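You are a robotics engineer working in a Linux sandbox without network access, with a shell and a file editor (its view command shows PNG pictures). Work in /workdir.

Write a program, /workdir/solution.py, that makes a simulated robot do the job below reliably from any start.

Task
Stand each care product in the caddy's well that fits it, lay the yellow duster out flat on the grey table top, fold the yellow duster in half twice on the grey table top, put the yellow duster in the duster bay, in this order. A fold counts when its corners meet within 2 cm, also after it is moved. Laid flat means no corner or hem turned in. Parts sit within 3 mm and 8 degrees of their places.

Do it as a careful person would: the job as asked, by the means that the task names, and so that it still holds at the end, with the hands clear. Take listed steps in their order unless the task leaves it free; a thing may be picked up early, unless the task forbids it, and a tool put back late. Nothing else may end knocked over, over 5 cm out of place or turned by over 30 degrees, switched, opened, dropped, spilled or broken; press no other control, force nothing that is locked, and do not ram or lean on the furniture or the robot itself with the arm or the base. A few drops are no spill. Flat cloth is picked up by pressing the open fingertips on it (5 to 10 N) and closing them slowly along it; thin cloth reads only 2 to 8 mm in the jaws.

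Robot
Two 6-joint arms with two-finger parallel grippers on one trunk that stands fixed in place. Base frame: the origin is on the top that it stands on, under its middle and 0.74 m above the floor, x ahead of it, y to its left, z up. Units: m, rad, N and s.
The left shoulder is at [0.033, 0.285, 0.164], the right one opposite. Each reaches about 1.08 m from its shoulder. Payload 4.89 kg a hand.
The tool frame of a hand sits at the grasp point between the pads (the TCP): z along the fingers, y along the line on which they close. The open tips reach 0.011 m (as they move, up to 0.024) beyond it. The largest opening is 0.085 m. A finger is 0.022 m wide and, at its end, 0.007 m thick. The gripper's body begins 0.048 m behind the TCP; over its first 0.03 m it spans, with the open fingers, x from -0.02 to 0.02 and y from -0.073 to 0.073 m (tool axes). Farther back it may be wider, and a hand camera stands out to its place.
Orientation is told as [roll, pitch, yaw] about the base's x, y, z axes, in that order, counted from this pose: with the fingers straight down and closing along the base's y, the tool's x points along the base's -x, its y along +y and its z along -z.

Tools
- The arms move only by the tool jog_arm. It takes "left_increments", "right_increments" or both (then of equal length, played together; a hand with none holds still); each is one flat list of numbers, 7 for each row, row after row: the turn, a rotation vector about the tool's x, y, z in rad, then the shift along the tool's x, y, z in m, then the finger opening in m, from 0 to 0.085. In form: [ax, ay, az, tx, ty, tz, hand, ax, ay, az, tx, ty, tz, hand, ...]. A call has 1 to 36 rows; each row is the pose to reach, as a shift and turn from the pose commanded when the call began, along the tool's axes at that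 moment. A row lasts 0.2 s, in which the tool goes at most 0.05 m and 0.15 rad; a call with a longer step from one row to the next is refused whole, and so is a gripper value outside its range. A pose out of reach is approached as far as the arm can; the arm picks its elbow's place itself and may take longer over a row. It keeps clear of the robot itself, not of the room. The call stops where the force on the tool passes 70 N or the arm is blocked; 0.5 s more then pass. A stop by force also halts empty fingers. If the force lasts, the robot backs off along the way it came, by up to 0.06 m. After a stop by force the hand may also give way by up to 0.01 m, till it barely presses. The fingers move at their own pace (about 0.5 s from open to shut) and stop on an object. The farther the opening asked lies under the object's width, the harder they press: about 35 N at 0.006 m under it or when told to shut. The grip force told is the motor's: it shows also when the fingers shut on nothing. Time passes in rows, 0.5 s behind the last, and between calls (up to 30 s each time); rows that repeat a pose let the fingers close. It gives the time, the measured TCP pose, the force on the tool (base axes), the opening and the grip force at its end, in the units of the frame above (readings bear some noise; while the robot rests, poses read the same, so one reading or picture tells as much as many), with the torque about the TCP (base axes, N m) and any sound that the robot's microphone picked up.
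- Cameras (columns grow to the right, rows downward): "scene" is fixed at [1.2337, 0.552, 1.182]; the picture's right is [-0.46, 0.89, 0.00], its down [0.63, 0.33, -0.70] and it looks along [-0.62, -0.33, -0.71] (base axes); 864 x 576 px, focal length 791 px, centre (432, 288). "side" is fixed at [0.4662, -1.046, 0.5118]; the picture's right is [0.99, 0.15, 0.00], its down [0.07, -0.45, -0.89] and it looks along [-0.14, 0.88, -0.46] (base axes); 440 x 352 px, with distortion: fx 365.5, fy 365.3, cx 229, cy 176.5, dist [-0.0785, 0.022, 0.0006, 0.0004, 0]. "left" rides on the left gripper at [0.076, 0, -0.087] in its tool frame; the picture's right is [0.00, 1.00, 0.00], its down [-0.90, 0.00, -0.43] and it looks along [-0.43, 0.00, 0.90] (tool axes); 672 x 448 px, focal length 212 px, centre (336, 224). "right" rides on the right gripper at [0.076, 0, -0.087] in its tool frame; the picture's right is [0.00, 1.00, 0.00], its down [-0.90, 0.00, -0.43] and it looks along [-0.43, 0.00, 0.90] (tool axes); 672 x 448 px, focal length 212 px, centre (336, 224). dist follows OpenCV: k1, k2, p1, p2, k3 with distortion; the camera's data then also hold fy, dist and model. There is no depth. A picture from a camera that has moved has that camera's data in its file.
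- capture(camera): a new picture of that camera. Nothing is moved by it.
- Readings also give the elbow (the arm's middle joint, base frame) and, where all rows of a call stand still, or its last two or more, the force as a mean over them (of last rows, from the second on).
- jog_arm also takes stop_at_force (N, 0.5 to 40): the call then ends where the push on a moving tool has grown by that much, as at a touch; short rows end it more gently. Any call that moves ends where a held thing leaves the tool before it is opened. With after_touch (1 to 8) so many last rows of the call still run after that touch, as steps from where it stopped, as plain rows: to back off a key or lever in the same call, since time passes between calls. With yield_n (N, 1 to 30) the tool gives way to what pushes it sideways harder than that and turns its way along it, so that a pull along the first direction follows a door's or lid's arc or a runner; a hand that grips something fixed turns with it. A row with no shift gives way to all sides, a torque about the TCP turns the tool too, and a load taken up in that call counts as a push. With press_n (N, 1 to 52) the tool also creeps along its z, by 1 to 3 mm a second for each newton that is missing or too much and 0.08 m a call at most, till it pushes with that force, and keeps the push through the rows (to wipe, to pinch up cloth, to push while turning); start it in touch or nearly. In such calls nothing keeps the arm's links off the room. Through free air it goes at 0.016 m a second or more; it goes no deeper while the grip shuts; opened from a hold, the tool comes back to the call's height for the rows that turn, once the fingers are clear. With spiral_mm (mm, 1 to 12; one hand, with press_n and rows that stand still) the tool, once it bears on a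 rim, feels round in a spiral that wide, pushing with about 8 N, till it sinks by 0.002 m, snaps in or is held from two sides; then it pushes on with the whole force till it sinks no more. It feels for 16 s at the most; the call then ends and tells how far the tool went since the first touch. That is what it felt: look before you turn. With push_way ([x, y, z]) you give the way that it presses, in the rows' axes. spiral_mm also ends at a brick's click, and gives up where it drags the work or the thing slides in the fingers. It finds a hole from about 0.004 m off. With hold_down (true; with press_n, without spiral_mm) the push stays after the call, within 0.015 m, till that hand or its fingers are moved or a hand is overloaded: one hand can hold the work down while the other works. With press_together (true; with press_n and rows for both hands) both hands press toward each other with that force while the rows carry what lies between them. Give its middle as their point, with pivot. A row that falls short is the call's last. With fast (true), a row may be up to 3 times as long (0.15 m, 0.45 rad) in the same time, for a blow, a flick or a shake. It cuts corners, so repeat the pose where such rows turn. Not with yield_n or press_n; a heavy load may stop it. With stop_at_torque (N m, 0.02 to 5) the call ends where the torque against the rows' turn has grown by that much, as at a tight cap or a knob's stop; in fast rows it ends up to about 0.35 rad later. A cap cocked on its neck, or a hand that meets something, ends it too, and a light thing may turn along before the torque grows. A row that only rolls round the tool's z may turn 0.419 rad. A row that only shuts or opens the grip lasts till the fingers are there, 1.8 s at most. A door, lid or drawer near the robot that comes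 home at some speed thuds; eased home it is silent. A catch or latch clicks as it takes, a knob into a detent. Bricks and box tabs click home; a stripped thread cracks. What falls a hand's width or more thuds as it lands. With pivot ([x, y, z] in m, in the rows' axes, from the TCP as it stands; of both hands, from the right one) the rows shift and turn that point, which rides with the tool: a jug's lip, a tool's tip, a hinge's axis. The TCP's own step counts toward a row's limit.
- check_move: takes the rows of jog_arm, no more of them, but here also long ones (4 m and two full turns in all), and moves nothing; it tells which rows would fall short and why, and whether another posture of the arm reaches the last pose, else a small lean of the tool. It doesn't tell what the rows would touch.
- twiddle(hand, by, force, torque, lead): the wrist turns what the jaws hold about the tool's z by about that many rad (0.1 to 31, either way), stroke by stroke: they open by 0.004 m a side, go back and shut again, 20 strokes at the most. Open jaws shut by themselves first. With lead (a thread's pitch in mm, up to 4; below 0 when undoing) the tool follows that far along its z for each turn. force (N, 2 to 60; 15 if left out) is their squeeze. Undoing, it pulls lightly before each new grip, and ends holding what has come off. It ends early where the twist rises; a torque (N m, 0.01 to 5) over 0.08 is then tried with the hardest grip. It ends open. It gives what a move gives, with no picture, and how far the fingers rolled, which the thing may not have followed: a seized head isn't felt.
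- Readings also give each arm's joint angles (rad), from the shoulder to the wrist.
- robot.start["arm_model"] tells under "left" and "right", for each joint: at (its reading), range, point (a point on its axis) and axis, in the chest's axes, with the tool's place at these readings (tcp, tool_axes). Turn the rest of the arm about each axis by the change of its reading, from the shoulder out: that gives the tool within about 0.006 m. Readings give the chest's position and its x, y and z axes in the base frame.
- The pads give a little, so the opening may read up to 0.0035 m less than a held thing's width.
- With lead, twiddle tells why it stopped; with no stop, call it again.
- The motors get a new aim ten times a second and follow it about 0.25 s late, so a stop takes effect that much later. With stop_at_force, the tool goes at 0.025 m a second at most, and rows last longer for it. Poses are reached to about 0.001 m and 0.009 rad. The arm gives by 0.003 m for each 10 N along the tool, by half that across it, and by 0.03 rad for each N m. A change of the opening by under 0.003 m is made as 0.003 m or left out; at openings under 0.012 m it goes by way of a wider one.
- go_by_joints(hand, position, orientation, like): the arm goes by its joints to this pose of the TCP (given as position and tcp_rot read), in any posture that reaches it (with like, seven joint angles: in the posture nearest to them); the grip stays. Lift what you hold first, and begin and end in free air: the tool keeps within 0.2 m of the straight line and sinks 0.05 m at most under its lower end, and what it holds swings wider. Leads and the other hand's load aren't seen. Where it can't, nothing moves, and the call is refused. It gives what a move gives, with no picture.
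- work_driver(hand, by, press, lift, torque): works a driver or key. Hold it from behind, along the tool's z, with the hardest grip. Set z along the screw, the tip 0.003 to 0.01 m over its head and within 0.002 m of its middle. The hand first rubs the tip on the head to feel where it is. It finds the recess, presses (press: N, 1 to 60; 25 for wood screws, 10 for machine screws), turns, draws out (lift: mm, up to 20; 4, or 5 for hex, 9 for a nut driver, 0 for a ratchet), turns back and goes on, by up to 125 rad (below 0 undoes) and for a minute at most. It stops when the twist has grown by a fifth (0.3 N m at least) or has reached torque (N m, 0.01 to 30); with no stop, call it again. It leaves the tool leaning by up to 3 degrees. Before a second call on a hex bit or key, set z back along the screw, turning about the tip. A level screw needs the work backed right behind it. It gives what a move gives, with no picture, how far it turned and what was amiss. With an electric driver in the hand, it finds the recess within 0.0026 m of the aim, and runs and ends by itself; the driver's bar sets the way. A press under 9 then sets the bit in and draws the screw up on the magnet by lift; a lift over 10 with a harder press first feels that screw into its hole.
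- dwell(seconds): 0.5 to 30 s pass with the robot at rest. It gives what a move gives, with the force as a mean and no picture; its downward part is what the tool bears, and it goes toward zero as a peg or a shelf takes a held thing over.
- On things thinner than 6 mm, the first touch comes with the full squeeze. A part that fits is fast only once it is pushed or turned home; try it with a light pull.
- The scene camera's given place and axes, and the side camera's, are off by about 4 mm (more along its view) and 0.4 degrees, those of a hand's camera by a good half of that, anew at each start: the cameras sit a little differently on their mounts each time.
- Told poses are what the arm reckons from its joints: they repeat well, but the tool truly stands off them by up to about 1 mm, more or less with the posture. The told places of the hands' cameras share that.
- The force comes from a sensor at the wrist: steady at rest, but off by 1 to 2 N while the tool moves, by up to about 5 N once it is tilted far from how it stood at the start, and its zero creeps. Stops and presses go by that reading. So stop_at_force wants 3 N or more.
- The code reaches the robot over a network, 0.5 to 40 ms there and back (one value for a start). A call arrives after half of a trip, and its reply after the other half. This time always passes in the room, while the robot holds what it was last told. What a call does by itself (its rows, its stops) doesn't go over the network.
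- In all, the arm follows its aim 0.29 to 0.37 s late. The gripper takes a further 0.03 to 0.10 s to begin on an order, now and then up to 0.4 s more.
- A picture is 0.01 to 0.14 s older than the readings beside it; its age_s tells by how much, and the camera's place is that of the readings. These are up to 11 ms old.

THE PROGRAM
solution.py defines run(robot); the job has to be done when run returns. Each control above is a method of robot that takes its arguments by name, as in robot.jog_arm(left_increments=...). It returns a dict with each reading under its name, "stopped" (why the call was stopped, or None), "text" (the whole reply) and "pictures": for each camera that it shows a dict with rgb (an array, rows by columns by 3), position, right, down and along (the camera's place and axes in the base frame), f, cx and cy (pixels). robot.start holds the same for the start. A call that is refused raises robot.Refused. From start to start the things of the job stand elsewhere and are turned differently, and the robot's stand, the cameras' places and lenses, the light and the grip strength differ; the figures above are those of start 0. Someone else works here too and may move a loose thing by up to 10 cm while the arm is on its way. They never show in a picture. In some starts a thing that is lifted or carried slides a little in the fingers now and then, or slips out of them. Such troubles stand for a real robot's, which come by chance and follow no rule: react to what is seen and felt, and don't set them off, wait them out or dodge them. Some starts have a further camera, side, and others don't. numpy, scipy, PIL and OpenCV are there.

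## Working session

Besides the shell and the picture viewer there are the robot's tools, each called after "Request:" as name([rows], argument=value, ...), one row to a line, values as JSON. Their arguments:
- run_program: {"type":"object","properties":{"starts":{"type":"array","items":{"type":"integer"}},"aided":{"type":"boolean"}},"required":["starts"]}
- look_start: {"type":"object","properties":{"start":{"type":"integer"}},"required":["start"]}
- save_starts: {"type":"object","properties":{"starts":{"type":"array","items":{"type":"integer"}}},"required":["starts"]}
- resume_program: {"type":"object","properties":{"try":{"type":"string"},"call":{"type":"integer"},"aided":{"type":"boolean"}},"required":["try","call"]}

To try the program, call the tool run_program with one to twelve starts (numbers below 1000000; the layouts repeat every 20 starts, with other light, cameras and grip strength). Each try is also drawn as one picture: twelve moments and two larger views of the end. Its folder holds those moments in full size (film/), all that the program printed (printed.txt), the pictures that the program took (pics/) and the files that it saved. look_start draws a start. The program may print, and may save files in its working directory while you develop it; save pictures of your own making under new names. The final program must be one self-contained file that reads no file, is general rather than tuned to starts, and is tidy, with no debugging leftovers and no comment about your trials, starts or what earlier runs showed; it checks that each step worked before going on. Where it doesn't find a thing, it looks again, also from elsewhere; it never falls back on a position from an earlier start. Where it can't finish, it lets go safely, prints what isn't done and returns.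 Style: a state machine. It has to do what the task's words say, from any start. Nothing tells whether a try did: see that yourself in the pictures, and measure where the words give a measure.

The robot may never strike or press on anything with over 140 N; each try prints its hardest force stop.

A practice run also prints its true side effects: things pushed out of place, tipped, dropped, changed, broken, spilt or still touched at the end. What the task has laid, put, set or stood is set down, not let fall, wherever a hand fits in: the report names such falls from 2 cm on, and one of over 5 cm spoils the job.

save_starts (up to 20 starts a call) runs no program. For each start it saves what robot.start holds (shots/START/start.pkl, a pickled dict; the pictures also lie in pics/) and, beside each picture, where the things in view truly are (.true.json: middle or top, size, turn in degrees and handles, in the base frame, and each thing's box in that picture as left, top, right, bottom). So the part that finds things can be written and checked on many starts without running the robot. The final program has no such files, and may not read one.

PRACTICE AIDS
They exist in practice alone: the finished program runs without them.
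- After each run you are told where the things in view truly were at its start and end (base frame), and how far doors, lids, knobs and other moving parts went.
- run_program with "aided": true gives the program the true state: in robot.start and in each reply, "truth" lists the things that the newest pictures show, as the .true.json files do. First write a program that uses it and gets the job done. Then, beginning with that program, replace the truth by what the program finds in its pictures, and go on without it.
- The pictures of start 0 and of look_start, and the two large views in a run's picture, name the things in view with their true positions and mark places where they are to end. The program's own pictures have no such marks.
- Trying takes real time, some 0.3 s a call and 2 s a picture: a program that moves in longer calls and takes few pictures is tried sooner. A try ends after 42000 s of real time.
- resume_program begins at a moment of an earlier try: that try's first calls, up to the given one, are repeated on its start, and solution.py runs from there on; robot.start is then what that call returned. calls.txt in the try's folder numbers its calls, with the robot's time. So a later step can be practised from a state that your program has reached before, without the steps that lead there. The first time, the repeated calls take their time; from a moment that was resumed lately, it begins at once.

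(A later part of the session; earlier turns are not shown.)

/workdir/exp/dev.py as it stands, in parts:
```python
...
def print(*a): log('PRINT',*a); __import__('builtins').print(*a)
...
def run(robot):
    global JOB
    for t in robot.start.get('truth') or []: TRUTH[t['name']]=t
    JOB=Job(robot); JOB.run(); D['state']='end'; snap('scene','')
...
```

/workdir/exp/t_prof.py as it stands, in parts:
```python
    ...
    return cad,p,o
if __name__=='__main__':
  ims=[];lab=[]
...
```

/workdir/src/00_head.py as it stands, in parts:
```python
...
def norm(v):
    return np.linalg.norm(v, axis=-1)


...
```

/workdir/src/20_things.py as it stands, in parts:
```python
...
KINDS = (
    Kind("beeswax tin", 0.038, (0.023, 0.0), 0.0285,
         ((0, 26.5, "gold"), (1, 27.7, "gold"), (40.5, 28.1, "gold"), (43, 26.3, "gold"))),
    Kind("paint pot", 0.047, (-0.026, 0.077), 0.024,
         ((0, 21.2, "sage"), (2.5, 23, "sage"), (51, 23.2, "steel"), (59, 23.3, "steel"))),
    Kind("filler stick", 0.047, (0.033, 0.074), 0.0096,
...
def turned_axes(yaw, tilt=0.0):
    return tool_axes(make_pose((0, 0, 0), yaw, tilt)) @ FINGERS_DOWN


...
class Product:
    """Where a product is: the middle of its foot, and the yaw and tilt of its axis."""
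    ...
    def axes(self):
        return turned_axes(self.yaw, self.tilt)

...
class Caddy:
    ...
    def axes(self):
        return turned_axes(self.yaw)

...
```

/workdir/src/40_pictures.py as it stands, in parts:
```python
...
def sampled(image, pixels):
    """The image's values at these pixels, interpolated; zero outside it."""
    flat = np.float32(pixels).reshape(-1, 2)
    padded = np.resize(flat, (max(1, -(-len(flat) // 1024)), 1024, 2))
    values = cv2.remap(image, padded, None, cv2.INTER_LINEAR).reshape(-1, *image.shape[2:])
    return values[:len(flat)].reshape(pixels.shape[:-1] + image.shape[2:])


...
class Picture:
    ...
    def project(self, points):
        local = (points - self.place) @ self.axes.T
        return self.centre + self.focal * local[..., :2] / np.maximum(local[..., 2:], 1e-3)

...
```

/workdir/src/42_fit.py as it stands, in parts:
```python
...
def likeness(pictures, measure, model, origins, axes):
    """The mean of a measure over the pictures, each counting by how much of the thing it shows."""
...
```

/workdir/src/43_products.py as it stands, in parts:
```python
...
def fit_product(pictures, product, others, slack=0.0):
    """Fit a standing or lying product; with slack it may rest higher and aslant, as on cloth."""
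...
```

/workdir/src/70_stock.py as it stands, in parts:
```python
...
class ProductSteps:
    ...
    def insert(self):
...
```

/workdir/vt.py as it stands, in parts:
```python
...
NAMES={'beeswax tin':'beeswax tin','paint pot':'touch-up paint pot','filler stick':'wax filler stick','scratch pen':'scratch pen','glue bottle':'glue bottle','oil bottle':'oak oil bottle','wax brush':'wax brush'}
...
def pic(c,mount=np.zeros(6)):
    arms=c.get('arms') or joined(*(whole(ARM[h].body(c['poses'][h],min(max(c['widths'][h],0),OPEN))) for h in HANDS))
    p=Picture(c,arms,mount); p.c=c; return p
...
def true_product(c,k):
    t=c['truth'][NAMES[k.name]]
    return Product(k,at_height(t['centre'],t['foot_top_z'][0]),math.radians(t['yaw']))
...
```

```bash
cd /workdir; grep -v "  jog\|  cap" runs/085_start72/log.txt | cut -c1-260 | sed -n 1,140p
```

```text
[0.0 c0] STATE SURVEY
[15.1 c9]   calibrate 0.3s [0.281, 0.4307, 0.0] [-3.4101, -2.2127, -0.9441, 1.7239, 0.3038, 0.7097] 0.9464
[29.0 c17]   calibrate 0.2s [0.2795, 0.4306, 0.0] [2.1664, -2.4406, -2.4981, 1.3532, 3.6782, -2.8353] 0.965
[29.0 c17]   find_table 0.2s [[-0.102, -0.496], [0.598, 0.704]]
[29.0 c17]   note 0.0s scratch pen@[0.3013, -0.1044, 0.0004] y-0.00 t0.00 true [[0.302, -0.106, 0.038], [0.0, 0.075], 0]
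[29.0 c17]   note 0.0s wax brush@[0.1676, -0.2172, 0.0005] y0.00 t0.00 true [[0.168, -0.218, 0.053], [0.0, 0.106], 0]
[29.0 c17]   note 0.0s oil bottle@[0.3822, -0.0594, 0.0003] y-0.00 t0.00 true [[0.383, -0.061, 0.053], [0.0, 0.105], 0]
[29.0 c17]   note 0.0s filler stick@[0.5036, -0.0358, 0.0001] y-0.05 t0.00 true [[0.504, -0.038, 0.03], [0.0, 0.06], 0]
[29.0 c17]   note 0.0s glue bottle@[0.2742, -0.0488, 0.0004] y-0.00 t0.00 true [[0.275, -0.05, 0.044], [0.0, 0.088], 0]
[29.0 c17]   note 0.0s paint pot@[0.1448, -0.3052, 0.0001] y0.00 t0.00 true [[0.145, -0.306, 0.03], [0.0, 0.059], 0]
[29.0 c17]   note 0.0s beeswax tin@[0.4314, -0.2022, -0.0003] y0.00 t-0.00 true [[0.432, -0.203, 0.022], [0.0, 0.043], 0]
[29.0 c17]   find 5.2s [] missing []
[29.0 c17] STATE SEARCH
[29.0 c17] STATE CHOOSE
[29.0 c17]   plan_transfer 0.4s beeswax tin [1.2973, left, 0.0, [0.4314, -0.2022, 0.0474, 0.0, -0.0, 0.0], [0.3025, 0.4307, 0.0537, 0.0028, 0.0, 0.0]]
[29.0 c17] STATE PICK
[41.4 c19]   note 0.0s beeswax tin@[0.4338, -0.2037, -0.0008] y-0.00 t-0.00 true [[0.432, -0.203, 0.022], [0.0, 0.043], 0]
[41.4 c19]   locate 0.0s beeswax tin@[0.4314, -0.2022, -0.0003] y0.00 t-0.00 -> beeswax tin@[0.4338, -0.2037, -0.0008] y-0.00 t-0.00
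[44.0 c21]   note 0.0s beeswax tin@[0.4342, -0.2036, -0.001] y-0.00 t0.00 true [[0.432, -0.203, 0.022], [0.0, 0.043], 0]
[44.0 c21]   locate 0.1s beeswax tin@[0.4338, -0.2037, -0.0008] y-0.00 t-0.00 -> beeswax tin@[0.4342, -0.2036, -0.001] y-0.00 t0.00
[46.0 c22] STATE CARRY
[51.1 c24] STATE INSERT
[51.1 c25]   fit_held 0.1s 0.836 beeswax tin@[0.3016, 0.4309, 0.1199] y0.00 t0.00 true [[0.299, 0.43, 0.142], [0.12, 0.163], 0]
[51.1 c25]   refit_caddy 0.1s True [0.281, 0.4302, 0.0] -0.0004
[52.6 c27]   fit_held 0.1s 0.7964 beeswax tin@[0.3037, 0.43, 0.0558] y0.00 t0.01 true [[0.301, 0.429, 0.078], [0.056, 0.099], 0]
[52.6 c27]   refit_caddy 0.1s True [0.2815, 0.4303, 0.0] 0.0025
[57.2 c30]   note 0.0s beeswax tin@[0.3045, 0.4304, 0.006] y0.00 t0.00 true [[0.302, 0.43, 0.028], [0.006, 0.049], 0]
[58.5 c32]   refit_caddy 0.1s True [0.2813, 0.4301, 0.0] -0.0007
[58.5 c32] STATE CHOOSE
[58.5 c32]   plan_transfer 0.9s paint pot [4.2982, right, 0.45, [0.1435, -0.3003, 0.0576, 1.8326, 0.45, 0.0], [0.2579, 0.5028, 0.0634, -1.0479, 0.45, 0.0]]
[58.5 c32] STATE PICK
[69.5 c36]   note 0.0s paint pot@[0.1435, -0.3042, 0.0002] y0.00 t0.00 true [[0.145, -0.306, 0.03], [0.0, 0.059], 0]
[69.5 c36]   locate 0.0s paint pot@[0.1448, -0.3052, 0.0001] y0.00 t0.00 -> paint pot@[0.1435, -0.3042, 0.0002] y0.00 t0.00
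[72.5 c38]   note 0.0s paint pot@[0.1433, -0.304, 0.0002] y0.00 t0.00 true [[0.145, -0.306, 0.03], [0.0, 0.059], 0]
[72.5 c38]   locate 0.1s paint pot@[0.1435, -0.3042, 0.0002] y0.00 t0.00 -> paint pot@[0.1433, -0.304, 0.0002] y0.00 t0.00
[73.9 c39] STATE CARRY
[77.4 c41] PRINT carry: stopped in row 9 (right hand): the held thing left the tool; the commanded pose is now the measured one
[77.4 c41] STATE RECOVER_PRODUCT
[77.4 c41] STATE CARRY
[79.7 c42] STATE SET_DOWN
[79.7 c43]   fit_held 0.2s 0.1248 paint pot@[0.399, -0.1798, 0.0798] y-0.00 t0.00 true [[0.373, -0.111, 0.023], [-0.009, 0.055], 89]
[84.1 c46]   note 0.0s paint pot@[0.3996, -0.1796, 0.0] y-0.00 t0.00 true [[0.373, -0.111, 0.023], [-0.009, 0.055], 89]
[85.3 c48]   note 0.0s oil bottle@[0.3839, -0.0535, 0.0004] y-0.00 t0.00 true [[0.384, -0.055, 0.053], [0.0, 0.105], 0]
[85.3 c48]   review 0.1s missing [paint pot]
[85.3 c48] STATE CHOOSE
[85.3 c48] STATE SEARCH
[87.2 c50]   review 0.1s missing [paint pot]
[87.2 c50]   find 0.3s [] missing [paint pot]
[87.2 c50]   find 1.4s [1.5708] missing [paint pot]
[90.9 c52]   review 0.1s missing [paint pot]
[90.9 c52]   find 0.6s [] missing [paint pot]
[90.9 c52]   find 2.6s [1.5708] missing [paint pot]
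[97.8 c54]   review 0.1s missing [paint pot]
[97.8 c54]   find 0.6s [] missing [paint pot]
[97.8 c54]   find 2.6s [1.5708] missing [paint pot]
[97.8 c54]   find 4.1s [1.5708, 0.012] missing [paint pot]
[97.8 c54]   find 4.3s [1.15, 0] missing [paint pot]
[97.8 c54]   find 4.5s [0.75, 0] missing [paint pot]
[97.8 c54]   find 4.9s [0.35, 0] missing [paint pot]
[97.8 c54]   find 4.0s [1.5708, 0.028] missing [paint pot]
[125.8 c56]   review 0.1s missing [paint pot]
[125.8 c56]   find 0.6s [] missing [paint pot]
[125.8 c56]   find 2.6s [1.5708] missing [paint pot]
[131.5 c58]   review 0.1s missing [paint pot]
[131.5 c58]   find 0.6s [] missing [paint pot]
[131.5 c58]   find 2.6s [1.5708] missing [paint pot]
[137.1 c60]   review 0.1s missing [paint pot]
[137.1 c60]   find 0.6s [] missing [paint pot]
[137.1 c60]   find 2.7s [1.5708] missing [paint pot]
[143.3 c62]   review 0.0s missing [paint pot]
[143.3 c62]   find 0.7s [] missing [paint pot]
[143.3 c62]   find 2.7s [1.5708] missing [paint pot]
[149.7 c64]   note 0.0s filler stick@[0.5066, -0.0398, 0.0001] y0.13 t0.00 true [[0.504, -0.038, 0.03], [0.0, 0.06], 0]
[149.7 c64]   review 0.1s missing [paint pot]
[149.7 c64]   find 0.6s [] missing [paint pot]
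[149.7 c64]   find 3.0s [1.5708] missing [paint pot]
[155.5 c66]   note 0.0s glue bottle@[0.2778, -0.0529, 0.0004] y-0.00 t0.00 true [[0.275, -0.05, 0.044], [0.0, 0.088], 0]
[155.5 c66]   review 0.1s missing [paint pot]
[155.5 c66]   find 0.6s [] missing [paint pot]
[155.5 c66]   find 3.9s [1.5708] missing [paint pot]
[162.9 c68]   refit_caddy 0.1s True [0.2818, 0.4297, 0.0] -0.0005
[162.9 c68]   review 0.1s missing [paint pot]
[162.9 c68]   find 0.7s [] missing [paint pot]
[162.9 c68]   find 3.6s [1.5708] missing [paint pot]
[168.8 c70]   refit_caddy 0.1s True [0.2821, 0.4301, 0.0] 0.0001
[168.8 c70]   review 0.1s missing [paint pot]
[168.8 c70]   find 0.6s [] missing [paint pot]
[168.8 c70]   find 3.0s [1.5708] missing [paint pot]
[177.0 c72]   review 0.1s missing [paint pot]
[177.0 c72]   find 0.7s [] missing [paint pot]
[177.0 c72]   find 4.4s [1.5708] missing [paint pot]
[186.7 c74]   review 0.0s missing [paint pot]
[186.7 c74]   find 0.6s [] missing [paint pot]
[186.7 c74]   find 3.1s [1.5708] missing [paint pot]
[194.8 c76]   review 0.0s missing [paint pot]
[194.8 c76]   find 0.6s [] missing [paint pot]
[194.8 c76]   find 3.2s [1.5708] missing [paint pot]
[202.9 c78]   note 0.0s glue bottle@[0.2741, -0.0493, 0.0004] y-0.00 t0.00 true [[0.275, -0.05, 0.044], [0.0, 0.088], 0]
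[202.9 c78]   review 0.1s missing [paint pot]
[202.9 c78]   find 0.5s [] missing [paint pot]
[202.9 c78]   find 2.6s [1.5708] missing [paint pot]
[202.9 c78]   find 5.6s [1.5708, 0.012] missing [paint pot]
[202.9 c78]   find 5.8s [1.15, 0] missing [paint pot]
[202.9 c78]   find 6.1s [0.75, 0] missing [paint pot]
[202.9 c78]   find 6.6s [0.35, 0] missing [paint pot]
[202.9 c78]   find 5.3s [1.5708, 0.028] missing [paint pot]
[236.4 c80]   review 0.0s missing [paint pot]
[236.4 c80]   find 0.6s [] missing [paint pot]
[236.4 c80]   find 2.6s [1.5708] missing [paint pot]
[236.4 c80]   find 3.5s [1.5708, 0.012] missing [paint pot]
[236.4 c80]   find 3.6s [1.15, 0] missing [paint pot]
[236.4 c80]   find 3.8s [0.75, 0] missing [paint pot]
[236.4 c80]   find 3.5s [0.35, 0] missing [paint pot]
[236.4 c80]   find 2.8s [1.5708, 0.028] missing [paint pot]
[260.3 c82]   review 0.1s missing [paint pot]
[260.3 c82]   find 0.6s [] missing [paint pot]
[260.3 c82]   find 3.1s [1.5708] missing [paint pot]
[260.3 c82]   find 4.8s [1.5708, 0.012] missing [paint pot]
[260.3 c82]   find 5.0s [1.15, 0] missing [paint pot]
[260.3 c82]   find 5.4s [0.75, 0] missing [paint pot]
[260.3 c82]   find 6.1s [0.35, 0] missing [paint pot]
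[260.3 c82]   find 4.9s [1.5708, 0.028] missing [paint pot]
[293.1 c84]   review 0.1s missing [paint pot]
[293.1 c84]   find 0.6s [] missing [paint pot]
[293.1 c84]   find 2.4s [1.5708] missing [paint pot]
[293.1 c84]   find 3.3s [1.5708, 0.012] missing [paint pot]
[293.1 c84]   find 3.4s [1.15, 0] missing [paint pot]
[293.1 c84]   find 3.7s [0.75, 0] missing [paint pot]
[293.1 c84]   find 5.1s [0.35, 0] missing [paint pot]
[293.1 c84]   find 4.6s [1.5708, 0.028] missing [paint pot]
[319.9 c86]   review 0.1s missing [paint pot]
[319.9 c86]   find 0.7s [] missing [paint pot]
[319.9 c86]   find 3.2s [1.5708] missing [paint pot]
[319.9 c86]   find 6.1s [1.5708, 0.012] missing [paint pot]
[319.9 c86]   find 6.2s [1.15, 0] missing [paint pot]
[319.9 c86]   note 0.0s paint pot@[0.1053, 0.0742, 0.0124] y4.87 t0.80 true [[0.373, -0.111, 0.023], [-0.009, 0.055], 89]
[319.9 c86]   find 6.5s [0.75, 0] missing []
[319.9 c86]   find 0.0s [0.35, 0] missing []
[319.9 c86]   find 0.0s [1.5708, 0.028] missing []
[319.9 c86] STATE CHOOSE
```

View /workdir/runs/085_start72/film.png

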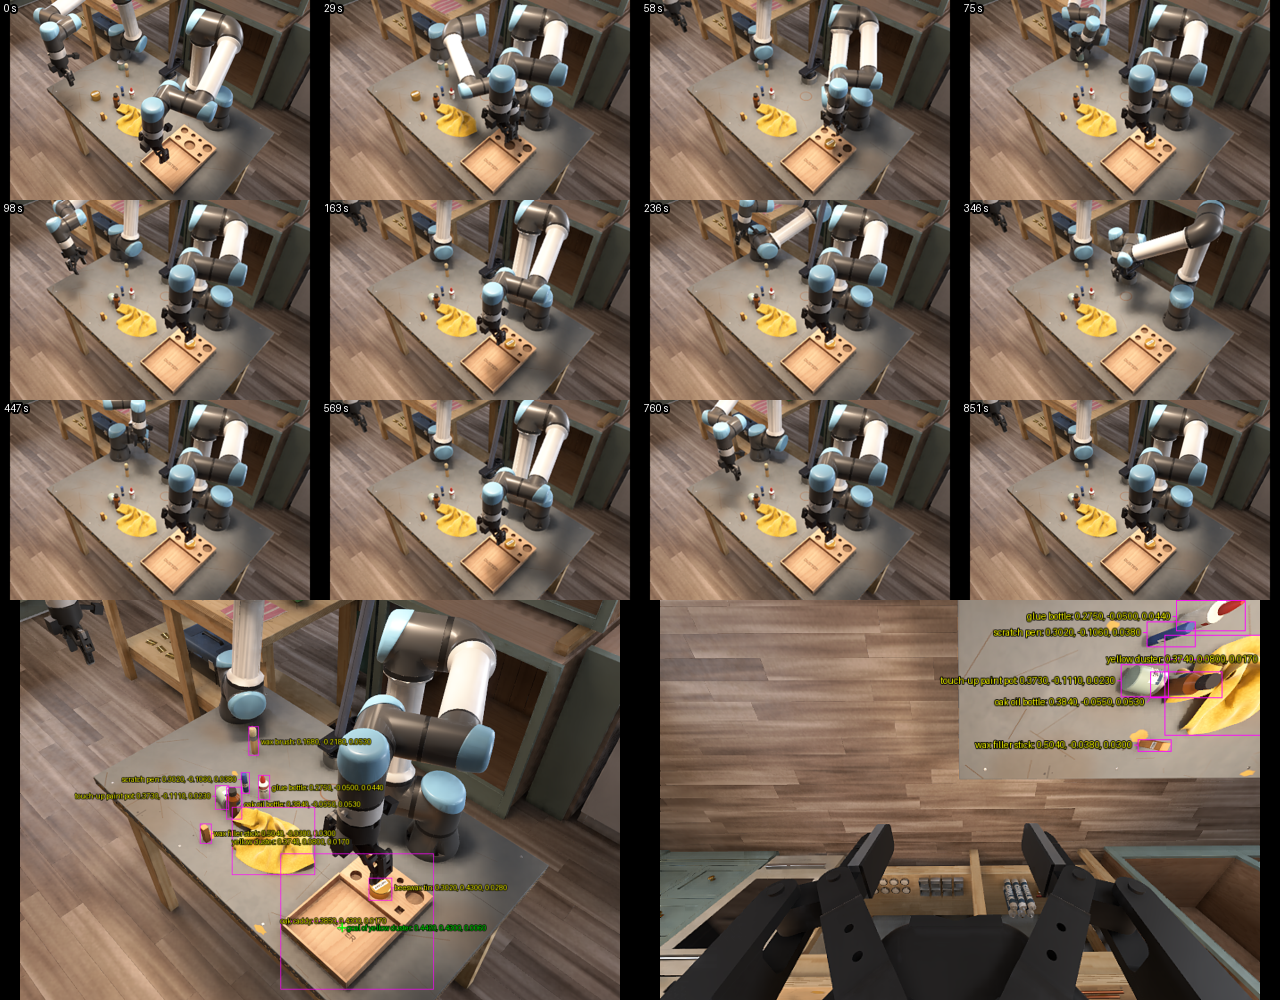

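```bash
cd /workdir; cat src/43_products.py; sed -n 40,182p src/20_things.py; grep -n "jog\|cap" runs/085_start72/log.txt | sed -n 38,52p | cut -c1-220
```

```text
TABLE_SIZE = np.array([0.70, 1.20])


def find_table(pictures):
    """The table top's least and greatest (x, y), from the first long edges ahead and beyond the right arm's foot."""
    xs, ys = np.arange(0.25, 0.76, 0.003), np.arange(-0.10, -0.86, -0.003)
    plane = spread_out(xs, ys).reshape(len(ys), len(xs), 3)
    ahead, beyond = xs > 0.45, ys < -0.46
    edges = []
    for places, lines, along in ((xs[ahead], plane[ys > -0.42][:, ahead].swapaxes(0, 1), (0, 0.003, 0)),
                                 (ys[beyond], plane[beyond][:, xs < 0.48], (0.003, 0, 0))):
        met, seen = 0.0, 0.0
        for picture in pictures:
            pixels = picture.project(lines)
            heading, free = direction(2 * bearing(picture.project(lines + along) - pixels)), picture.sees(pixels)
            met, seen = met + (free * dot(sampled(picture.grain, pixels), heading)).sum(1), seen + free.sum(1)
        straight = met / (seen + 10)
        edges.append(places[np.argmax(straight > 0.6 * straight.max())])
    front, right = edges
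    return np.array([[front - TABLE_SIZE[0], right], [front, right + TABLE_SIZE[1]]])


def colour_likeness(picture, skin, origins, axes):
    """For many placings of a product: the area with the right colour, that in view, and all of it."""
    points, normals, colours = skin
    eyes = unit(np.einsum("ni,nij->nj", picture.place - origins, axes) - points.mean(0))
    areas = eyes @ normals.T
    placing, index = np.nonzero(areas > 0.3 * norm(normals))
    pixels = picture.project(origins[placing] + np.einsum("nij,nj->ni", axes[placing], points[index]))
    middle, spread = np.moveaxis(np.array(list(COLOURS.values()))[colours[index]], 1, 0)
    off = (sampled(picture.tints, pixels) - middle) / spread
    area, seen = areas[placing, index], picture.sees(pixels)
    return np.array([np.bincount(placing, values, len(origins))
                     for values in (area * seen * np.exp(-dot(off, off) / 4), area * seen, area)])


def product_likeness(pictures, product):
    """How well edges and colours speak for each of a product's placings, from 0 to 1."""
    kind, origins = product.kind, np.reshape(product.origin, (-1, 3))
    axes = np.broadcast_to(product.axes, (len(origins), 3, 3))
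    colour = likeness(pictures, colour_likeness, kind.skin, origins, axes)
    likely = np.argsort(-colour)[:6000]
    edges = np.zeros(len(origins))
    edges[likely] = likeness(pictures, edge_likeness, kind.wire, origins[likely], axes[likely])
    return np.sqrt(np.maximum(edges, 0) * colour)


def fit_product(pictures, product, others, slack=0.0):
    """Fit a standing or lying product; with slack it may rest higher and aslant, as on cloth."""
    half = product.kind.height / 2

    def make(change):
        yaw, tilt = product.yaw + change[3], product.tilt + change[4]
        return Product(product.kind, product.middle + change[:3] - half * turned_axes(yaw, tilt)[:, 2], yaw, tilt)

    turns = product.kind.square or not product.upright
    spreads = (0.005, 0.005, 0.0005 + 0.01 * slack, 0.2 if turns else 1e-6, 1e-6 + 0.2 * slack)
    change, met = fit(pictures, make, spreads, others)
    return make(change), met


def busy(pictures, points):
    """Which of these points have edges around them in most of the pictures that show them."""
    votes = 0
    for picture in pictures:
        pixels = picture.project(points)
        edges = cv2.dilate(np.uint8(norm(picture.grain) > 0.25), np.ones((29, 29), np.uint8))
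        votes = votes + picture.sees(pixels) * (sampled(edges, pixels) - 0.6)
    return votes > 0


def rated(pictures, product, others, slack=0.0):
    """The product fitted anew, and how sure the pictures make it."""
    product, met = fit_product(pictures, product, others, slack)
    return product_likeness(pictures, product)[0] * math.sqrt(met), product


def sightings(pictures, kind, places, tilt, others, slack=0.0):
    """The best few (likeness, product) for a kind that rests with this tilt on one of these places."""
    rise = kind.height / 2 * math.cos(tilt) + kind.radius * math.sin(tilt)
    heights = (rise,) if tilt else (0.2 * kind.height, kind.height)
    places = places[np.any([busy(pictures, places + height * UP) for height in heights], 0)] + rise * UP
    for other in others:
        places = places[other.distance(places) > 0.5 * kind.radius]
    if not len(places):
        return []
    yaws = np.arange(24) * math.pi / 12 if tilt else np.arange(4 if kind.square else 1) * math.pi / 8
    yaws, middles = np.repeat(yaws, len(places)), np.tile(places, (len(yaws), 1))
    origins = middles - kind.height / 2 * turned_axes(yaws, tilt)[..., 2]
    scores, found = product_likeness(pictures, Product(kind, origins, yaws, tilt)), []
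    while len(found) < 4 and scores.max() > 0.12:
        best = scores.argmax()
        found.append(rated(pictures, Product(kind, origins[best], yaws[best], tilt), others, slack))
        scores[(norm(middles - middles[best]) < 0.015) & (np.cos(yaws - yaws[best]) > 0)] = 0
    return found


def in_plain_view(picture, product, others):
    points = product.point(np.linspace(0.1, 1.0, 4)[:, None] * product.kind.height)
    pixels = picture.project(points)
    return (norm(product.middle - picture.place) < 0.45 and np.abs(pixels[:, 0] - picture.centre[0]).max() < 280
            and pixels[:, 1].min() > 12 and unhidden(picture, points, [(other, 0.004) for other in others]).all())


def fit_held(picture, product, others):
    """Fit a held product, whose yaw is the hand's: it may have slid down between the pads, or, seldom, tilted."""
    kind, axes, found = product.kind, turned_axes(product.yaw), []

    def shifted(change):
        tilt = product.tilt + change[3]
        pivot = product.point(kind.grip_height) + axes @ change[:3]
        return Product(kind, pivot - kind.grip_height * turned_axes(product.yaw, tilt)[:, 2], product.yaw, tilt)

    for tilt, down in itertools.product((0, -0.1, 0.1), (0, 0.004, 0.008, 0.012)):
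        start, doubt = np.array([0, 0, -down, tilt]), 0.06 * bool(down) + 0.2 * bool(tilt)
        if all(score < 0.95 - doubt for score, _ in found):
            change, met = fit([picture], lambda change: shifted(start + change), HELD_SPREAD, others, (3, 2, 1.5))
            found.append((met - doubt, shifted(start + change)))
    return max(found, key=lambda pair: pair[0])


    tangents = along * radius * (8 if square else 2 * math.pi) / count
    return points, tangents, first[0] * out + first[1] * UP, second[0] * out + second[1] * UP, sharp


@dataclass(frozen=True)
class Kind:
    """A product. Its profile lists (height, radius, colour from there on) in mm from the foot up."""
    name: str
    grip_height: float
    well: tuple
    well_radius: float
    profile: tuple
    square: bool = False

    @cached_property
    def outline(self):
        return np.array([row[:2] for row in self.profile]) / 1000

    @property
    def height(self):
        return self.outline[-1, 0]

    @property
    def radius(self):
        return self.outline[:, 1].max()

    @property
    def width(self):
        return 2 * float(np.interp(self.grip_height, *self.outline.T))

    @cached_property
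    def faces(self):
        """The normals (outward, upward) of the bottom, of each band and of the top."""
        rise, widening = unit(np.diff(self.outline, axis=0)).T
        return np.vstack([(0, -1), np.column_stack([rise, -widening]), (0, 1)])

    @cached_property
    def wire(self):
        colours = [row[2] for row in self.profile]
        pieces = []
        for i, (height, radius) in enumerate(self.outline):
            sharp = i + 1 == len(colours) or (i > 0 and colours[i] != colours[i - 1])
            pieces.append(ring(height * UP, radius, self.square, *self.faces[i:i + 2], sharp))
        half = math.pi / (4 if self.square else 20)
        for (low, r0), (top, r1), (out, up) in zip(self.outline, self.outline[1:], self.faces[1:]):
            for angle in np.arange(half, 2 * math.pi, 2 * half) if top - low > 0.004 else ():
                spoke = direction(angle) * (math.sqrt(2) if self.square else 1.0)
                sides = [at_height(out * direction(angle + turn), up) for turn in (-half, half)]
                pieces.append(line(at_height(r0 * spoke, low), at_height(r1 * spoke, top), *sides, False, 0.007))
        return Wire.of(pieces)

    @cached_property
    def skin(self):
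        """Patches of the surface: places, normals scaled by their share of their colour, colour numbers."""
        rows = []
        edges = np.vstack([self.outline, (self.height, 0.0)])
        for a, b, face, (_, _, colour) in zip(edges, edges[1:], self.faces[1:], self.profile):
            count = round(norm(b - a) / 0.012 + 0.2)
            for share, angle in itertools.product((np.arange(count) + 0.5) / max(count, 1), range(8)):
                height, radius = a + share * (b - a)
                out = direction(math.pi / 2 * (angle // 2) if self.square else math.pi / 4 * angle)
                area = norm(b - a) / count * radius
                rows.append([*radius * out, height, *area * face[0] * out, area * face[1], list(COLOURS).index(colour)])
        points, normals, colours = np.split(np.array(rows), [3, 6], 1)
        colours = colours[:, 0].astype(int)
        return points, normals / np.bincount(colours, norm(normals))[colours, None], colours


# Middle and spread of log(red / green), log(blue / green) and log(green), with the table's grey as white.
COLOURS = {
    "gold": ((0.2, -0.6, 0.0), (0.13, 0.25, 0.7)),
    "sage": ((-0.11, -0.03, -0.45), (0.06, 0.09, 0.5)),
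    "steel": ((0.0, 0.02, 0.0), (0.08, 0.08, 0.8)),
    "amber": ((0.33, -0.52, -0.4), (0.1, 0.16, 0.65)),
    "blue": ((-0.22, 0.44, -0.7), (0.2, 0.2, 0.8)),
    "white": ((0.0, 0.0, 0.1), (0.07, 0.07, 0.55)),
    "red": ((0.95, -0.05, -1.05), (0.33, 0.16, 0.6)),
    "brown": ((0.45, -0.5, -0.95), (0.17, 0.33, 0.5)),
    "black": ((0.04, 0.0, -1.1), (0.1, 0.1, 0.6)),
    "beech": ((0.19, -0.3, -0.4), (0.08, 0.11, 0.5)),
    "bristle": ((0.07, -0.19, 0.0), (0.08, 0.09, 0.7)),
}
KINDS = (
    Kind("beeswax tin", 0.038, (0.023, 0.0), 0.0285,
         ((0, 26.5, "gold"), (1, 27.7, "gold"), (40.5, 28.1, "gold"), (43, 26.3, "gold"))),
    Kind("paint pot", 0.047, (-0.026, 0.077), 0.024,
         ((0, 21.2, "sage"), (2.5, 23, "sage"), (51, 23.2, "steel"), (59, 23.3, "steel"))),
    Kind("filler stick", 0.047, (0.033, 0.074), 0.0096,
         ((0, 7.9, "amber"), (1, 8.9, "amber"), (59, 8.9, "amber"), (60, 7.9, "amber")), square=True),
    Kind("scratch pen", 0.060, (-0.038, 0.020), 0.009,
         ((0, 7, "blue"), (1.5, 8.2, "blue"), (73, 8.3, "blue"), (75, 7, "blue"))),
    Kind("glue bottle", 0.046, (0.031, -0.0738), 0.0155,
         ((0, 13.8, "white"), (1.8, 15.1, "white"), (54.5, 15.1, "white"), (63, 7.8, "red"),
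          (72, 7.7, "red"), (88, 2.8, "red"))),
    Kind("oil bottle", 0.064, (-0.029, -0.0798), 0.0195,
         ((0, 17.3, "brown"), (1.5, 18.7, "brown"), (74.5, 18.8, "brown"), (88.4, 12, "black"),
          (102, 12.2, "black"), (105, 11.5, "black"))),
    Kind("wax brush", 0.068, (-0.037, -0.025), 0.0115,
         ((0, 9.6, "beech"), (1, 10.9, "beech"), (59, 11.2, "steel"), (77.5, 11.5, "bristle"),
          (98, 12.3, "bristle"), (106, 9, "bristle"))),
)
BLOCK_HALF, BLOCK_TOP, WELL_FLOOR = (0.06, 0.11), 0.0275, 0.006
BAY_MIDDLE, BAY_HALF, BAY_FLOOR = (0.162, 0.0), (0.102, 0.104), 0.006
WALL, WALL_TOP = 0.006, 0.0345


def turned_axes(yaw, tilt=0.0):
    return tool_axes(make_pose((0, 0, 0), yaw, tilt)) @ FINGERS_DOWN


@dataclass
class Product:
    """Where a product is: the middle of its foot, and the yaw and tilt of its axis."""
    kind: Kind
    origin: np.ndarray
    yaw: float = 0.0
    tilt: float = 0.0

    @cached_property
    def axes(self):
        return turned_axes(self.yaw, self.tilt)

    @property
    def wire(self):
        return self.kind.wire

    @property
    def upright(self):
        return abs(self.tilt) < 0.3

    @property
    def middle(self):
        return self.point(self.kind.height / 2)

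    def point(self, height):
        return self.origin + height * self.axes[..., 2]

    def distance(self, points):
        local = (points - self.origin) @ self.axes
        out = np.abs(local[..., :2]).max(-1) if self.kind.square else norm(local[..., :2])
        high = local[..., 2]
        return box_distance(out - np.interp(high, *self.kind.outline.T), np.maximum(high - self.kind.height, -high))

71:[72.5 c38]   cap 16 right pick
74:[73.9 c39]   jog 1   r [0.1413, -0.2983, 0.0592, 1.834, 0.447, 0.002] w 0.0468 F [-1.3, -0.4, 0.4]
76:[74.9 c40]   jog 2   r [0.1413, -0.2993, 0.139, 1.835, 0.445, 0.002] w 0.0468 F [-1.0, -0.9, -1.9]
77:[77.4 c41]   jog 25  stopped in row 9 (right hand): the held thing left the tool; the commanded pose is now the measured one r [0.3454, -0.0819, 0.1858, 1.058, 0.452, 0.0] w 0.042 F [-1.6, -0.2, 0.9]
81:[79.7 c42]   jog 8   r [0.4057, -0.1804, 0.1388, -0.003, 0.45, 0.002] w 0.042 F [-0.4, 0.9, 1.7]
83:[79.7 c43]   cap 17 right set_down
85:[81.2 c44]   jog 2   r [0.4064, -0.1801, 0.0795, -0.002, 0.45, 0.0] w 0.042 F [-0.2, 0.5, 2.1]
86:[83.1 c45]   jog 1 {'stop_at_force': 5}  r [0.4057, -0.1796, 0.0468, -0.002, 0.448, 0.0] w 0.042 F [-0.3, 0.9, 1.5]
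87:[84.1 c46]   jog 1   r [0.4057, -0.1796, 0.0469, -0.002, 0.448, 0.002] w 0.0567 F [-0.2, 1.0, 1.5]
89:[85.3 c47]   jog 3   r [0.4053, -0.1795, 0.1578, -0.002, 0.445, 0.002] w 0.0567 F [-0.4, 0.6, 1.5]
90:[85.3 c48]   cap 18 right set_down
95:[87.2 c49]   jog 4   l [0.5004, 0.4996, 0.4003, 0.001, 0.001, 0.004] w 0.0853 F [0.1, -0.1, 0.0] r [0.4264, -0.18, 0.2399, -0.002, 0.002, 0.002] w 0.0848 F [-0.7, -0.2, -0.3]
96:[87.2 c50]   cap 19 right search
100:[90.9 c51]   jog 5   l [0.5004, 0.4997, 0.4003, 0.001, 0.001, 0.004] w 0.0853 F [0.2, 0.0, -0.1] r [0.3607, -0.2018, 0.2367, 0.529, -0.307, -0.002] w 0.0848 F [0.9, -0.3, -1.3]
101:[90.9 c52]   cap 20 right search
```

```bash
cd /workdir; cat src/42_fit.py; cat exp/t_lying.py | head -40; cat raw.py
```

```text
# ---------------------------------------------------------------- seeing rigid things

MOUNT_SPREAD = (0.004,) * 3 + (0.003,) * 3
POSTURE_SPREAD = (0.002,) * 3 + (0.0008,) * 3
HELD_SPREAD = (0.001, 0.001, 0.0015, 0.012)


def unhidden(picture, points, things):
    """Which of these points none of the things hides from the camera."""
    clear = picture.shows(points)
    probes = points[:, None] + np.arange(0.003, 0.13, 0.004)[:, None] * unit(picture.place - points)[:, None]
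    for thing, margin in things:
        clear &= thing.distance(probes).min(-1) > margin
    return clear


def nearest_edges(picture, thing, others, reach):
    """Wire points that show, with the normal there, the nearest edge's pixel and its weight."""
    wire = thing.wire
    index = np.flatnonzero(wire.shown((picture.place - thing.origin) @ thing.axes))
    points = thing.origin + wire.points[index] @ thing.axes.T
    clear = unhidden(picture, points, [(thing, -0.0006)] + [(other, 0.0015) for other in others])
    index, points = index[clear], points[clear]
    pixels = picture.project(points)
    tangents = picture.project(points + wire.tangents[index] @ thing.axes.T) - pixels
    normals = unit(across(tangents))
    offsets = np.arange(-reach - 0.5, reach + 0.51, 0.5)
    x, y = (sampled(slope, pixels[:, None] + offsets[:, None] * normals[:, None]) for slope in picture.slopes)
    a, b = normals.T[:, :, None, None]
    strength = norm(a * x + b * y) - 0.7 * norm(a * y - b * x)
    before, middle, after = strength[:, :-2], strength[:, 1:-1], strength[:, 2:]
    peaks = np.where((middle >= before) & (middle > after), np.clip(middle - 0.015, 0, None), 0)
    clarity = peaks / (peaks + 0.06)
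    pick = np.arange(len(index)), (clarity * np.exp(-0.5 * (offsets[1:-1] / reach) ** 2)).argmax(1)
    bend = np.minimum((before + after - 2 * middle)[pick], -1e-6)
    found = offsets[1:-1][pick[1]] + 0.25 * np.clip((before - after)[pick] / bend, -1, 1)
    length = np.minimum(norm(tangents) / 3, 1.0)
    return wire.points[index], normals, pixels + found[:, None] * normals, length, clarity[pick]


def fit(pictures, make, spreads, others=(), reaches=(5, 3, 2, 1.5)):
    """Fit make(change) to the edges in the pictures; gives the change and the share of edges met."""
    spreads = np.asarray(spreads, float)
    change, met = np.zeros(len(spreads)), 0.0

    def misses(x):
        thing = make(x * spreads)
        return np.concatenate([dot(picture.project(thing.origin + points @ thing.axes.T) - pixels, normals)
                               for picture, (points, normals, pixels, _, _) in zip(pictures, edges)])

    for reach in reaches:
        thing = make(change * spreads)
        edges = [nearest_edges(picture, thing, others, reach) for picture in pictures]
        length, clarity = (np.concatenate([found[k] for found in edges]) for k in (3, 4))
        for _ in range(4):
            miss = misses(change)
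            slopes = np.column_stack([(misses(change + 0.01 * step) - miss) / 0.01 for step in np.eye(len(change))])
            weighted = slopes.T * 2.0 * length * clarity / (1 + (3 * miss / reach) ** 2)
            change -= np.linalg.solve(weighted @ slopes + np.eye(len(change)), weighted @ miss + change)
        met = length @ (np.minimum(2.5 * clarity, 1) / (1 + (misses(change) / 0.8) ** 4)) / (length.sum() + 2.0)
    return change * spreads, met


def edge_likeness(picture, wire, origins, axes):
    """For many placings of a wire: the edge length met in the picture, that in view, and all of it."""
    placing, index = np.nonzero(wire.shown(np.einsum("ni,nij->nj", picture.place - origins, axes)))
    points, tangents = (np.einsum("nij,nj->ni", axes[placing], part[index]) for part in (wire.points, wire.tangents))
    points += origins[placing]
    pixels = picture.project(points)
    x, y = (picture.project(points + tangents) - pixels).T
    length = np.clip(np.hypot(x, y), 1e-6, 50)
    grain, seen = sampled(picture.grain, pixels), picture.sees(pixels)
    agreement = (grain[:, 0] * (x * x - y * y) + grain[:, 1] * 2 * x * y) / length
    return np.array([np.bincount(placing, values, len(origins)) for values in (agreement * seen, length * seen, length)])


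def likeness(pictures, measure, model, origins, axes):
    """The mean of a measure over the pictures, each counting by how much of the thing it shows."""
    scores = []
    for first in range(0, len(origins), 4000):
        part = slice(first, first + 4000)
        met, seen, full = np.stack([measure(picture, model, origins[part], axes[part]) for picture in pictures], 1)
        full = np.maximum(full, 1e-12)
        scores.append((met / full).sum(0) / ((seen / full).sum(0) + 0.3))
    return np.concatenate(scores)


def spread_out(xs, ys):
    return at_height(np.stack(np.meshgrid(xs, ys), -1).reshape(-1, 2), 0.0)


def fit_caddy(pictures, caddy, others=(), reaches=(5, 3, 2, 1.5)):
    def make(change):
        return Caddy(caddy.origin + (*change[:2], 0), caddy.yaw + change[2])

    change, met = fit(pictures, make, (0.01, 0.01, 0.05), others, reaches)
    return make(change), met


def find_caddy(pictures, others=()):
    """Search the table for the caddy; gives it and the share of its edges that were met."""
    places = spread_out(np.arange(0.10, 0.44, 0.005), np.arange(0.08, 0.58, 0.005))
    wire = Caddy.wire
    sparse = Wire(wire.points[::4], wire.tangents[::4], wire.faces[:, ::4], wire.sharp[::4])
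    for yaws in ((0.0,), np.arange(-0.5, 0.51, 0.04)):
        origins, turns = np.tile(places, (len(yaws), 1)), np.repeat(yaws, len(places))
        best = likeness(pictures, edge_likeness, sparse, origins, turned_axes(turns)).argmax()
        caddy, met = fit_caddy(pictures, Caddy(origins[best], turns[best]), others)
        if met > 0.5:
            break
    return caddy, met


def calibrate(pictures, caddy):
    """Find how a camera sits on its mount from pictures of the caddy, taken with different turns.

    Each picture may be a little off by itself, as the arm is in each posture.
    """
    def make(change):
        for picture, own in zip(pictures, change[9:].reshape(-1, 6)):
            picture.remount(change[3:9] + own)
        return Caddy(caddy.origin + (*change[:2], 0), caddy.yaw + change[2])

    spreads = (0.01, 0.01, 0.05) + MOUNT_SPREAD + POSTURE_SPREAD * len(pictures)
    change, met = fit(pictures, make, spreads, reaches=(8, 6, 4, 3, 2, 1.5))
    return make(change), change[3:9], met


from vt import *
M=pickle.load(open('exp/mounts.pkl','rb')); ims=[];lab=[]
for r in RUNS:
    C=tools.caps(r,'survey'); sv=[pic(c,M[r,c['cam']]) for c in C]; tb=pickle.load(open(glob.glob(r+'/cap_013*')[0],'rb'))['truth']['grey table top']['top']
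    print((find_table(sv).mean(0)-tb[:2])*1e3,end='')
print()
for r in RUNS+sorted(glob.glob('/workdir/runs/007_start*')):
    done={}
    for f in sorted(glob.glob(r+'/cap_*.pkl')):
        c=pickle.load(open(f,'rb'))
        if c['cam']=='scene': continue
        for k in KINDS:
            t=c['truth'].get(NAMES[k.name])
            if not t or t['tilt']<10 or done.get(k.name,0)>=2 or ('seen' in c and NAMES[k.name] not in c['seen']): continue
            u=tools.proj(c,t['centre'])
            if not(60<u[0]<610 and 40<u[1]<235) or (t['centre']-c['position'])@c['along']<.1: continue
            c['rgb']=cv2.imdecode(c['png'],1)[:,:,::-1].copy(); p=pic(c,M.get((r,c['cam']),np.zeros(6))); done[k.name]=done.get(k.name,0)+1
            m=np.array(t['centre']); places=spread_out(np.arange(max(.0,m[0]-.2),min(.6,m[0]+.2),.005),np.arange(max(m[1]-.2,-.58),m[1]+.2,.005)); t0=time.time()
            F=sorted(sightings([p],k,places,True),key=lambda f:-f[0]); G=sorted(sightings([p],k,places,False),key=lambda f:-f[0])
            print(r[-11:],f[-30:],k.name,t['centre'],t['tilt'],'%.1fs'%(time.time()-t0),[(round(float(s),2),round(norm(q.middle-m)*1e3),round(math.degrees(q.yaw))) for s,q in F],[round(float(s),2) for s,q in G][:1],flush=True)
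            if F: ims.append(draw(p,[F[0][1]],110,3)); lab.append(r[-11:])
tools.grid(ims[:18],6,'v/g.png',lab,.9)
"""raw.py cols scale run_start:caps : pictures as they are; optional crop x0,y0,x1,y1 after @"""
import pickle,glob,cv2,numpy as np,sys,tools
ims=[];lab=[]
for spec in sys.argv[3:]:
    spec,*crop=spec.split('@'); run,ns=spec.split(':')
    for n in ns.split(','):
        f=glob.glob('runs/%s/cap_%03d_*.pkl'%(run.replace('_','_start'),int(n)))[0]; c=pickle.load(open(f,'rb')); g=cv2.imdecode(c['png'],1)[:,:,::-1].copy()
        if crop: a,b,x,y=map(int,crop[0].split(',')); g=g[b:y,a:x]
        k=float(sys.argv[2])/g.shape[1]; g=cv2.resize(g,None,fx=k,fy=k,interpolation=cv2.INTER_CUBIC); ims.append((255*(g/255.)**.7).astype('u1')); lab.append(run+'#'+n+' '+c['tag'])
h=max(i.shape[0] for i in ims); ims=[np.pad(i,((0,h-i.shape[0]),(0,0),(0,0))) for i in ims]
tools.grid(ims,int(sys.argv[1]),'v/g.png',lab)
```

```bash
cd /workdir; python3 raw.py 2 640 085_72:19@170,0,500,240 085_72:20@170,0,500,240 085_72:21@170,0,500,240 085_72:22; cat vt.py
```

```text
"""offline helpers for vision tests"""
import glob,pickle,cv2,numpy as np,sys,time,math,tools
src=''.join(open(f).read() for f in sorted(glob.glob('/workdir/src/[0-4]*.py')))
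exec(compile(src,'src','exec'),globals())
NAMES={'beeswax tin':'beeswax tin','paint pot':'touch-up paint pot','filler stick':'wax filler stick','scratch pen':'scratch pen','glue bottle':'glue bottle','oil bottle':'oak oil bottle','wax brush':'wax brush'}
_s=pickle.load(open('/workdir/shots/0/start.pkl','rb')); ARM={h:Arm(_s,h) for h in HANDS}
def pic(c,mount=np.zeros(6)):
    arms=c.get('arms') or joined(*(whole(ARM[h].body(c['poses'][h],min(max(c['widths'][h],0),OPEN))) for h in HANDS))
    p=Picture(c,arms,mount); p.c=c; return p
def true_caddy(c):
    t=c['truth']['oak caddy']; y=math.radians(t['yaw']-90)
    return Caddy(at_height(np.array(t['centre'][:2])-.105*direction(y),0.),y)
def true_product(c,k):
    t=c['truth'][NAMES[k.name]]
    return Product(k,at_height(t['centre'],t['foot_top_z'][0]),math.radians(t['yaw']))
def draw(p,things,box=None,s=3,others=()):
    im=cv2.resize(p.c['rgb'],None,fx=s,fy=s,interpolation=cv2.INTER_CUBIC); U=[]
    for t in things:
        pts,n,px,l,cl=nearest_edges(p,t,others,1.5); u=p.project(t.origin+pts@t.axes.T); U.append(u)
        for a in u: cv2.circle(im,tuple(np.round(((a+.5)*s-.5)*8).astype(int)),8,(0,255,0),-1,cv2.LINE_AA,3)
    if box:
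        m=np.concatenate(U); m=(m.min(0)+m.max(0))/2 if len(m) else np.array([336,224]); im=cv2.getRectSubPix(im,(box*s,box*s),tuple(map(float,m*s)))
    return im
RUNS=sorted(glob.glob('/workdir/runs/004_start*'),key=lambda r:int(r.split('start')[1]))
np.set_printoptions(precision=2,suppress=True,linewidth=170)
```

View /workdir/v/g.png

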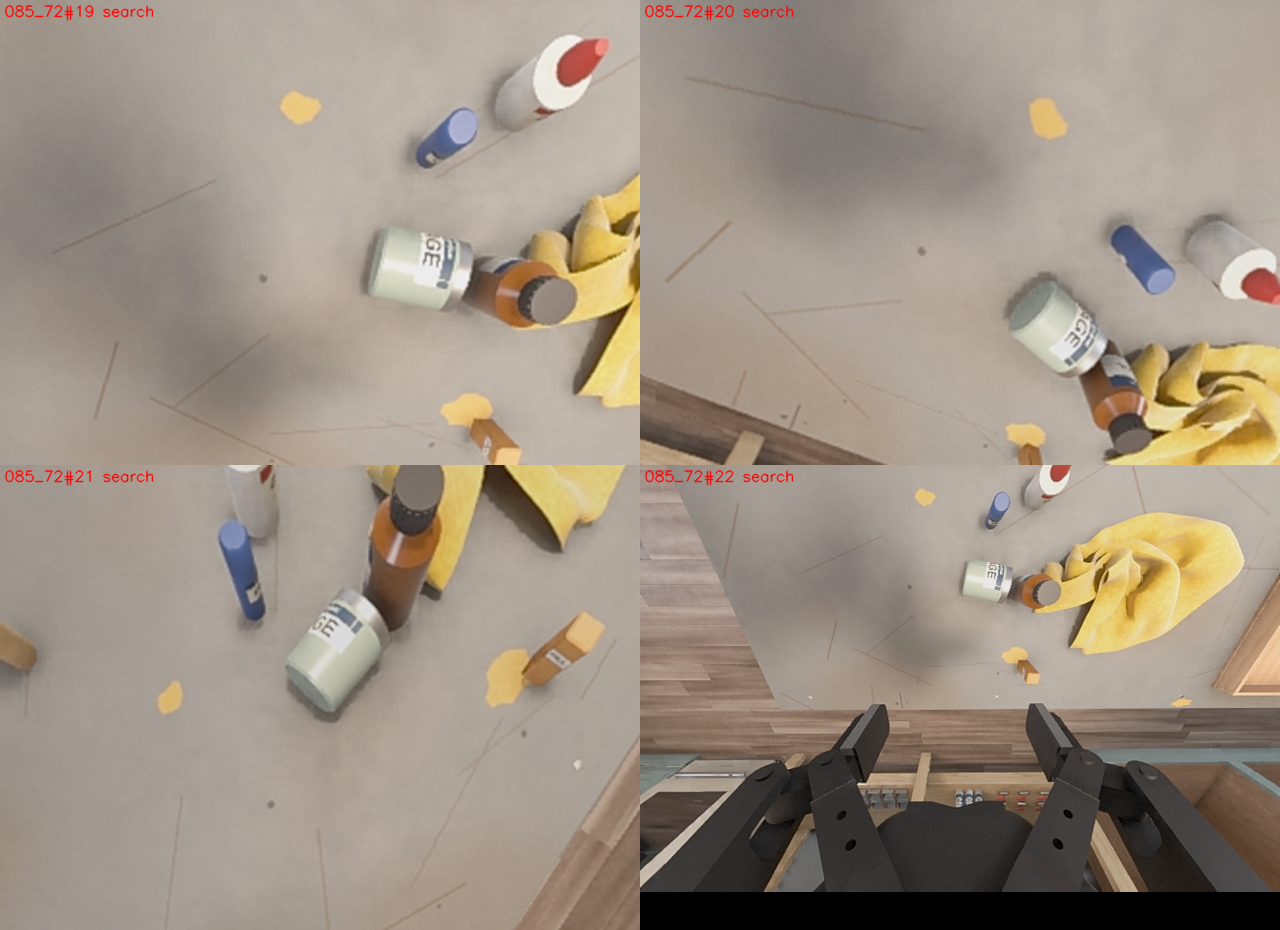

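```bash
cd /workdir; cat > exp/t_l72.py <<'E'
import sys; sys.path.insert(0,'/workdir')
from vt import *
def load(run,n):
    c=pickle.load(open(glob.glob('/workdir/runs/%s/cap_%03d_*'%(run.replace('_','_start'),n))[0],'rb')); c['rgb']=cv2.imdecode(c['png'],1)[:,:,::-1].copy(); return pic(c,c['mount'])
if __name__=='__main__':
  k=KINDS[1]
  for ns in ([19],[20],[21],[19,20],[20,21]):
    P=[load('085_72',n) for n in ns]; m=np.array(P[0].c['truth'][NAMES[k.name]]['centre'])
    others=[true_product(P[0].c,q) for q in KINDS[2:]]
    best=None
    for yaw in np.arange(24)*math.pi/12:
        p=Product(k,m-k.height/2*turned_axes(yaw,math.pi/2)[:,2],yaw,math.pi/2)
        q,met=fit_product(P,p,others)
        o,a=q.origin[None],q.axes[None]
        col=likeness(P,colour_likeness,k.skin,o,a)[0]; ed=likeness(P,edge_likeness,k.wire,o,a)[0]
        s=np.sqrt(max(ed,0)*col*met)
        if best is None or s>best[0]: best=(s,col,ed,met,q)
    print(ns,np.round(best[:4],2),best[4].yaw)
    q=best[4]; pts,nor,col=k.skin; W=q.origin+pts@q.axes.T; vis=((P[0].place-W)*(nor@q.axes.T)).sum(1)>0.3*norm(nor)*norm(P[0].place-W)
    if len(ns)==1: print(np.column_stack([col[vis],sampled(P[0].tints,P[0].project(W[vis]))]).round(2).tolist())
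E
python3 exp/t_l72.py
```

```text
[19] [0.32 0.38 0.38 0.71] 1.3818330388039957
[[1.0, -0.11, -0.03, 0.27], [1.0, -0.09, 0.08, 0.53], [1.0, -0.1, -0.05, 0.3], [1.0, -0.12, -0.02, 0.28], [1.0, -0.09, 0.08, 0.53], [1.0, -0.1, -0.06, 0.3], [1.0, -0.06, 0.05, 0.34], [1.0, -0.09, 0.1, 0.53], [1.0, -0.1, -0.07, 0.29], [1.0, -0.12, 0.08, 0.09], [1.0, -0.11, 0.13, -0.06], [1.0, -0.1, -0.06, 0.28], [2.0, -0.06, 0.11, -0.01], [2.0, -0.09, 0.1, 0.53], [2.0, 0.02, -0.03, -0.3]]
[20] [0.34 0.4  0.39 0.73] 1.3958475341898637
[[1.0, -0.11, -0.02, 0.25], [1.0, -0.09, -0.02, 0.4], [1.0, -0.08, -0.04, 0.24], [1.0, -0.1, -0.0, 0.28], [1.0, -0.08, -0.02, 0.4], [1.0, -0.08, -0.05, 0.24], [1.0, -0.05, 0.07, 0.31], [1.0, -0.08, 0.11, 0.46], [1.0, -0.08, -0.05, 0.25], [1.0, -0.1, 0.08, 0.1], [1.0, -0.12, 0.11, -0.17], [1.0, -0.08, -0.04, 0.25], [2.0, -0.09, 0.13, 0.43], [2.0, -0.05, 0.06, 0.43], [2.0, 0.06, -0.08, -0.37]]
[21] [0.37 0.42 0.43 0.76] 1.3808283169752844
[[1.0, -0.09, -0.03, 0.24], [1.0, -0.07, -0.0, 0.45], [1.0, -0.09, -0.05, 0.26], [1.0, -0.09, -0.02, 0.25], [1.0, -0.07, -0.0, 0.46], [1.0, -0.09, -0.06, 0.26], [1.0, -0.03, 0.02, 0.33], [1.0, -0.07, 0.1, 0.51], [1.0, -0.08, -0.06, 0.26], [1.0, -0.08, 0.07, 0.01], [1.0, -0.12, 0.12, -0.17], [1.0, -0.09, -0.07, 0.25], [2.0, -0.04, 0.08, 0.01], [2.0, -0.07, 0.09, 0.51], [2.0, 0.05, -0.01, -0.37]]
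[19, 20] [0.37 0.44 0.43 0.71] 1.382409163772855
[20, 21] [0.4  0.47 0.46 0.73] 1.3840012812587976
```

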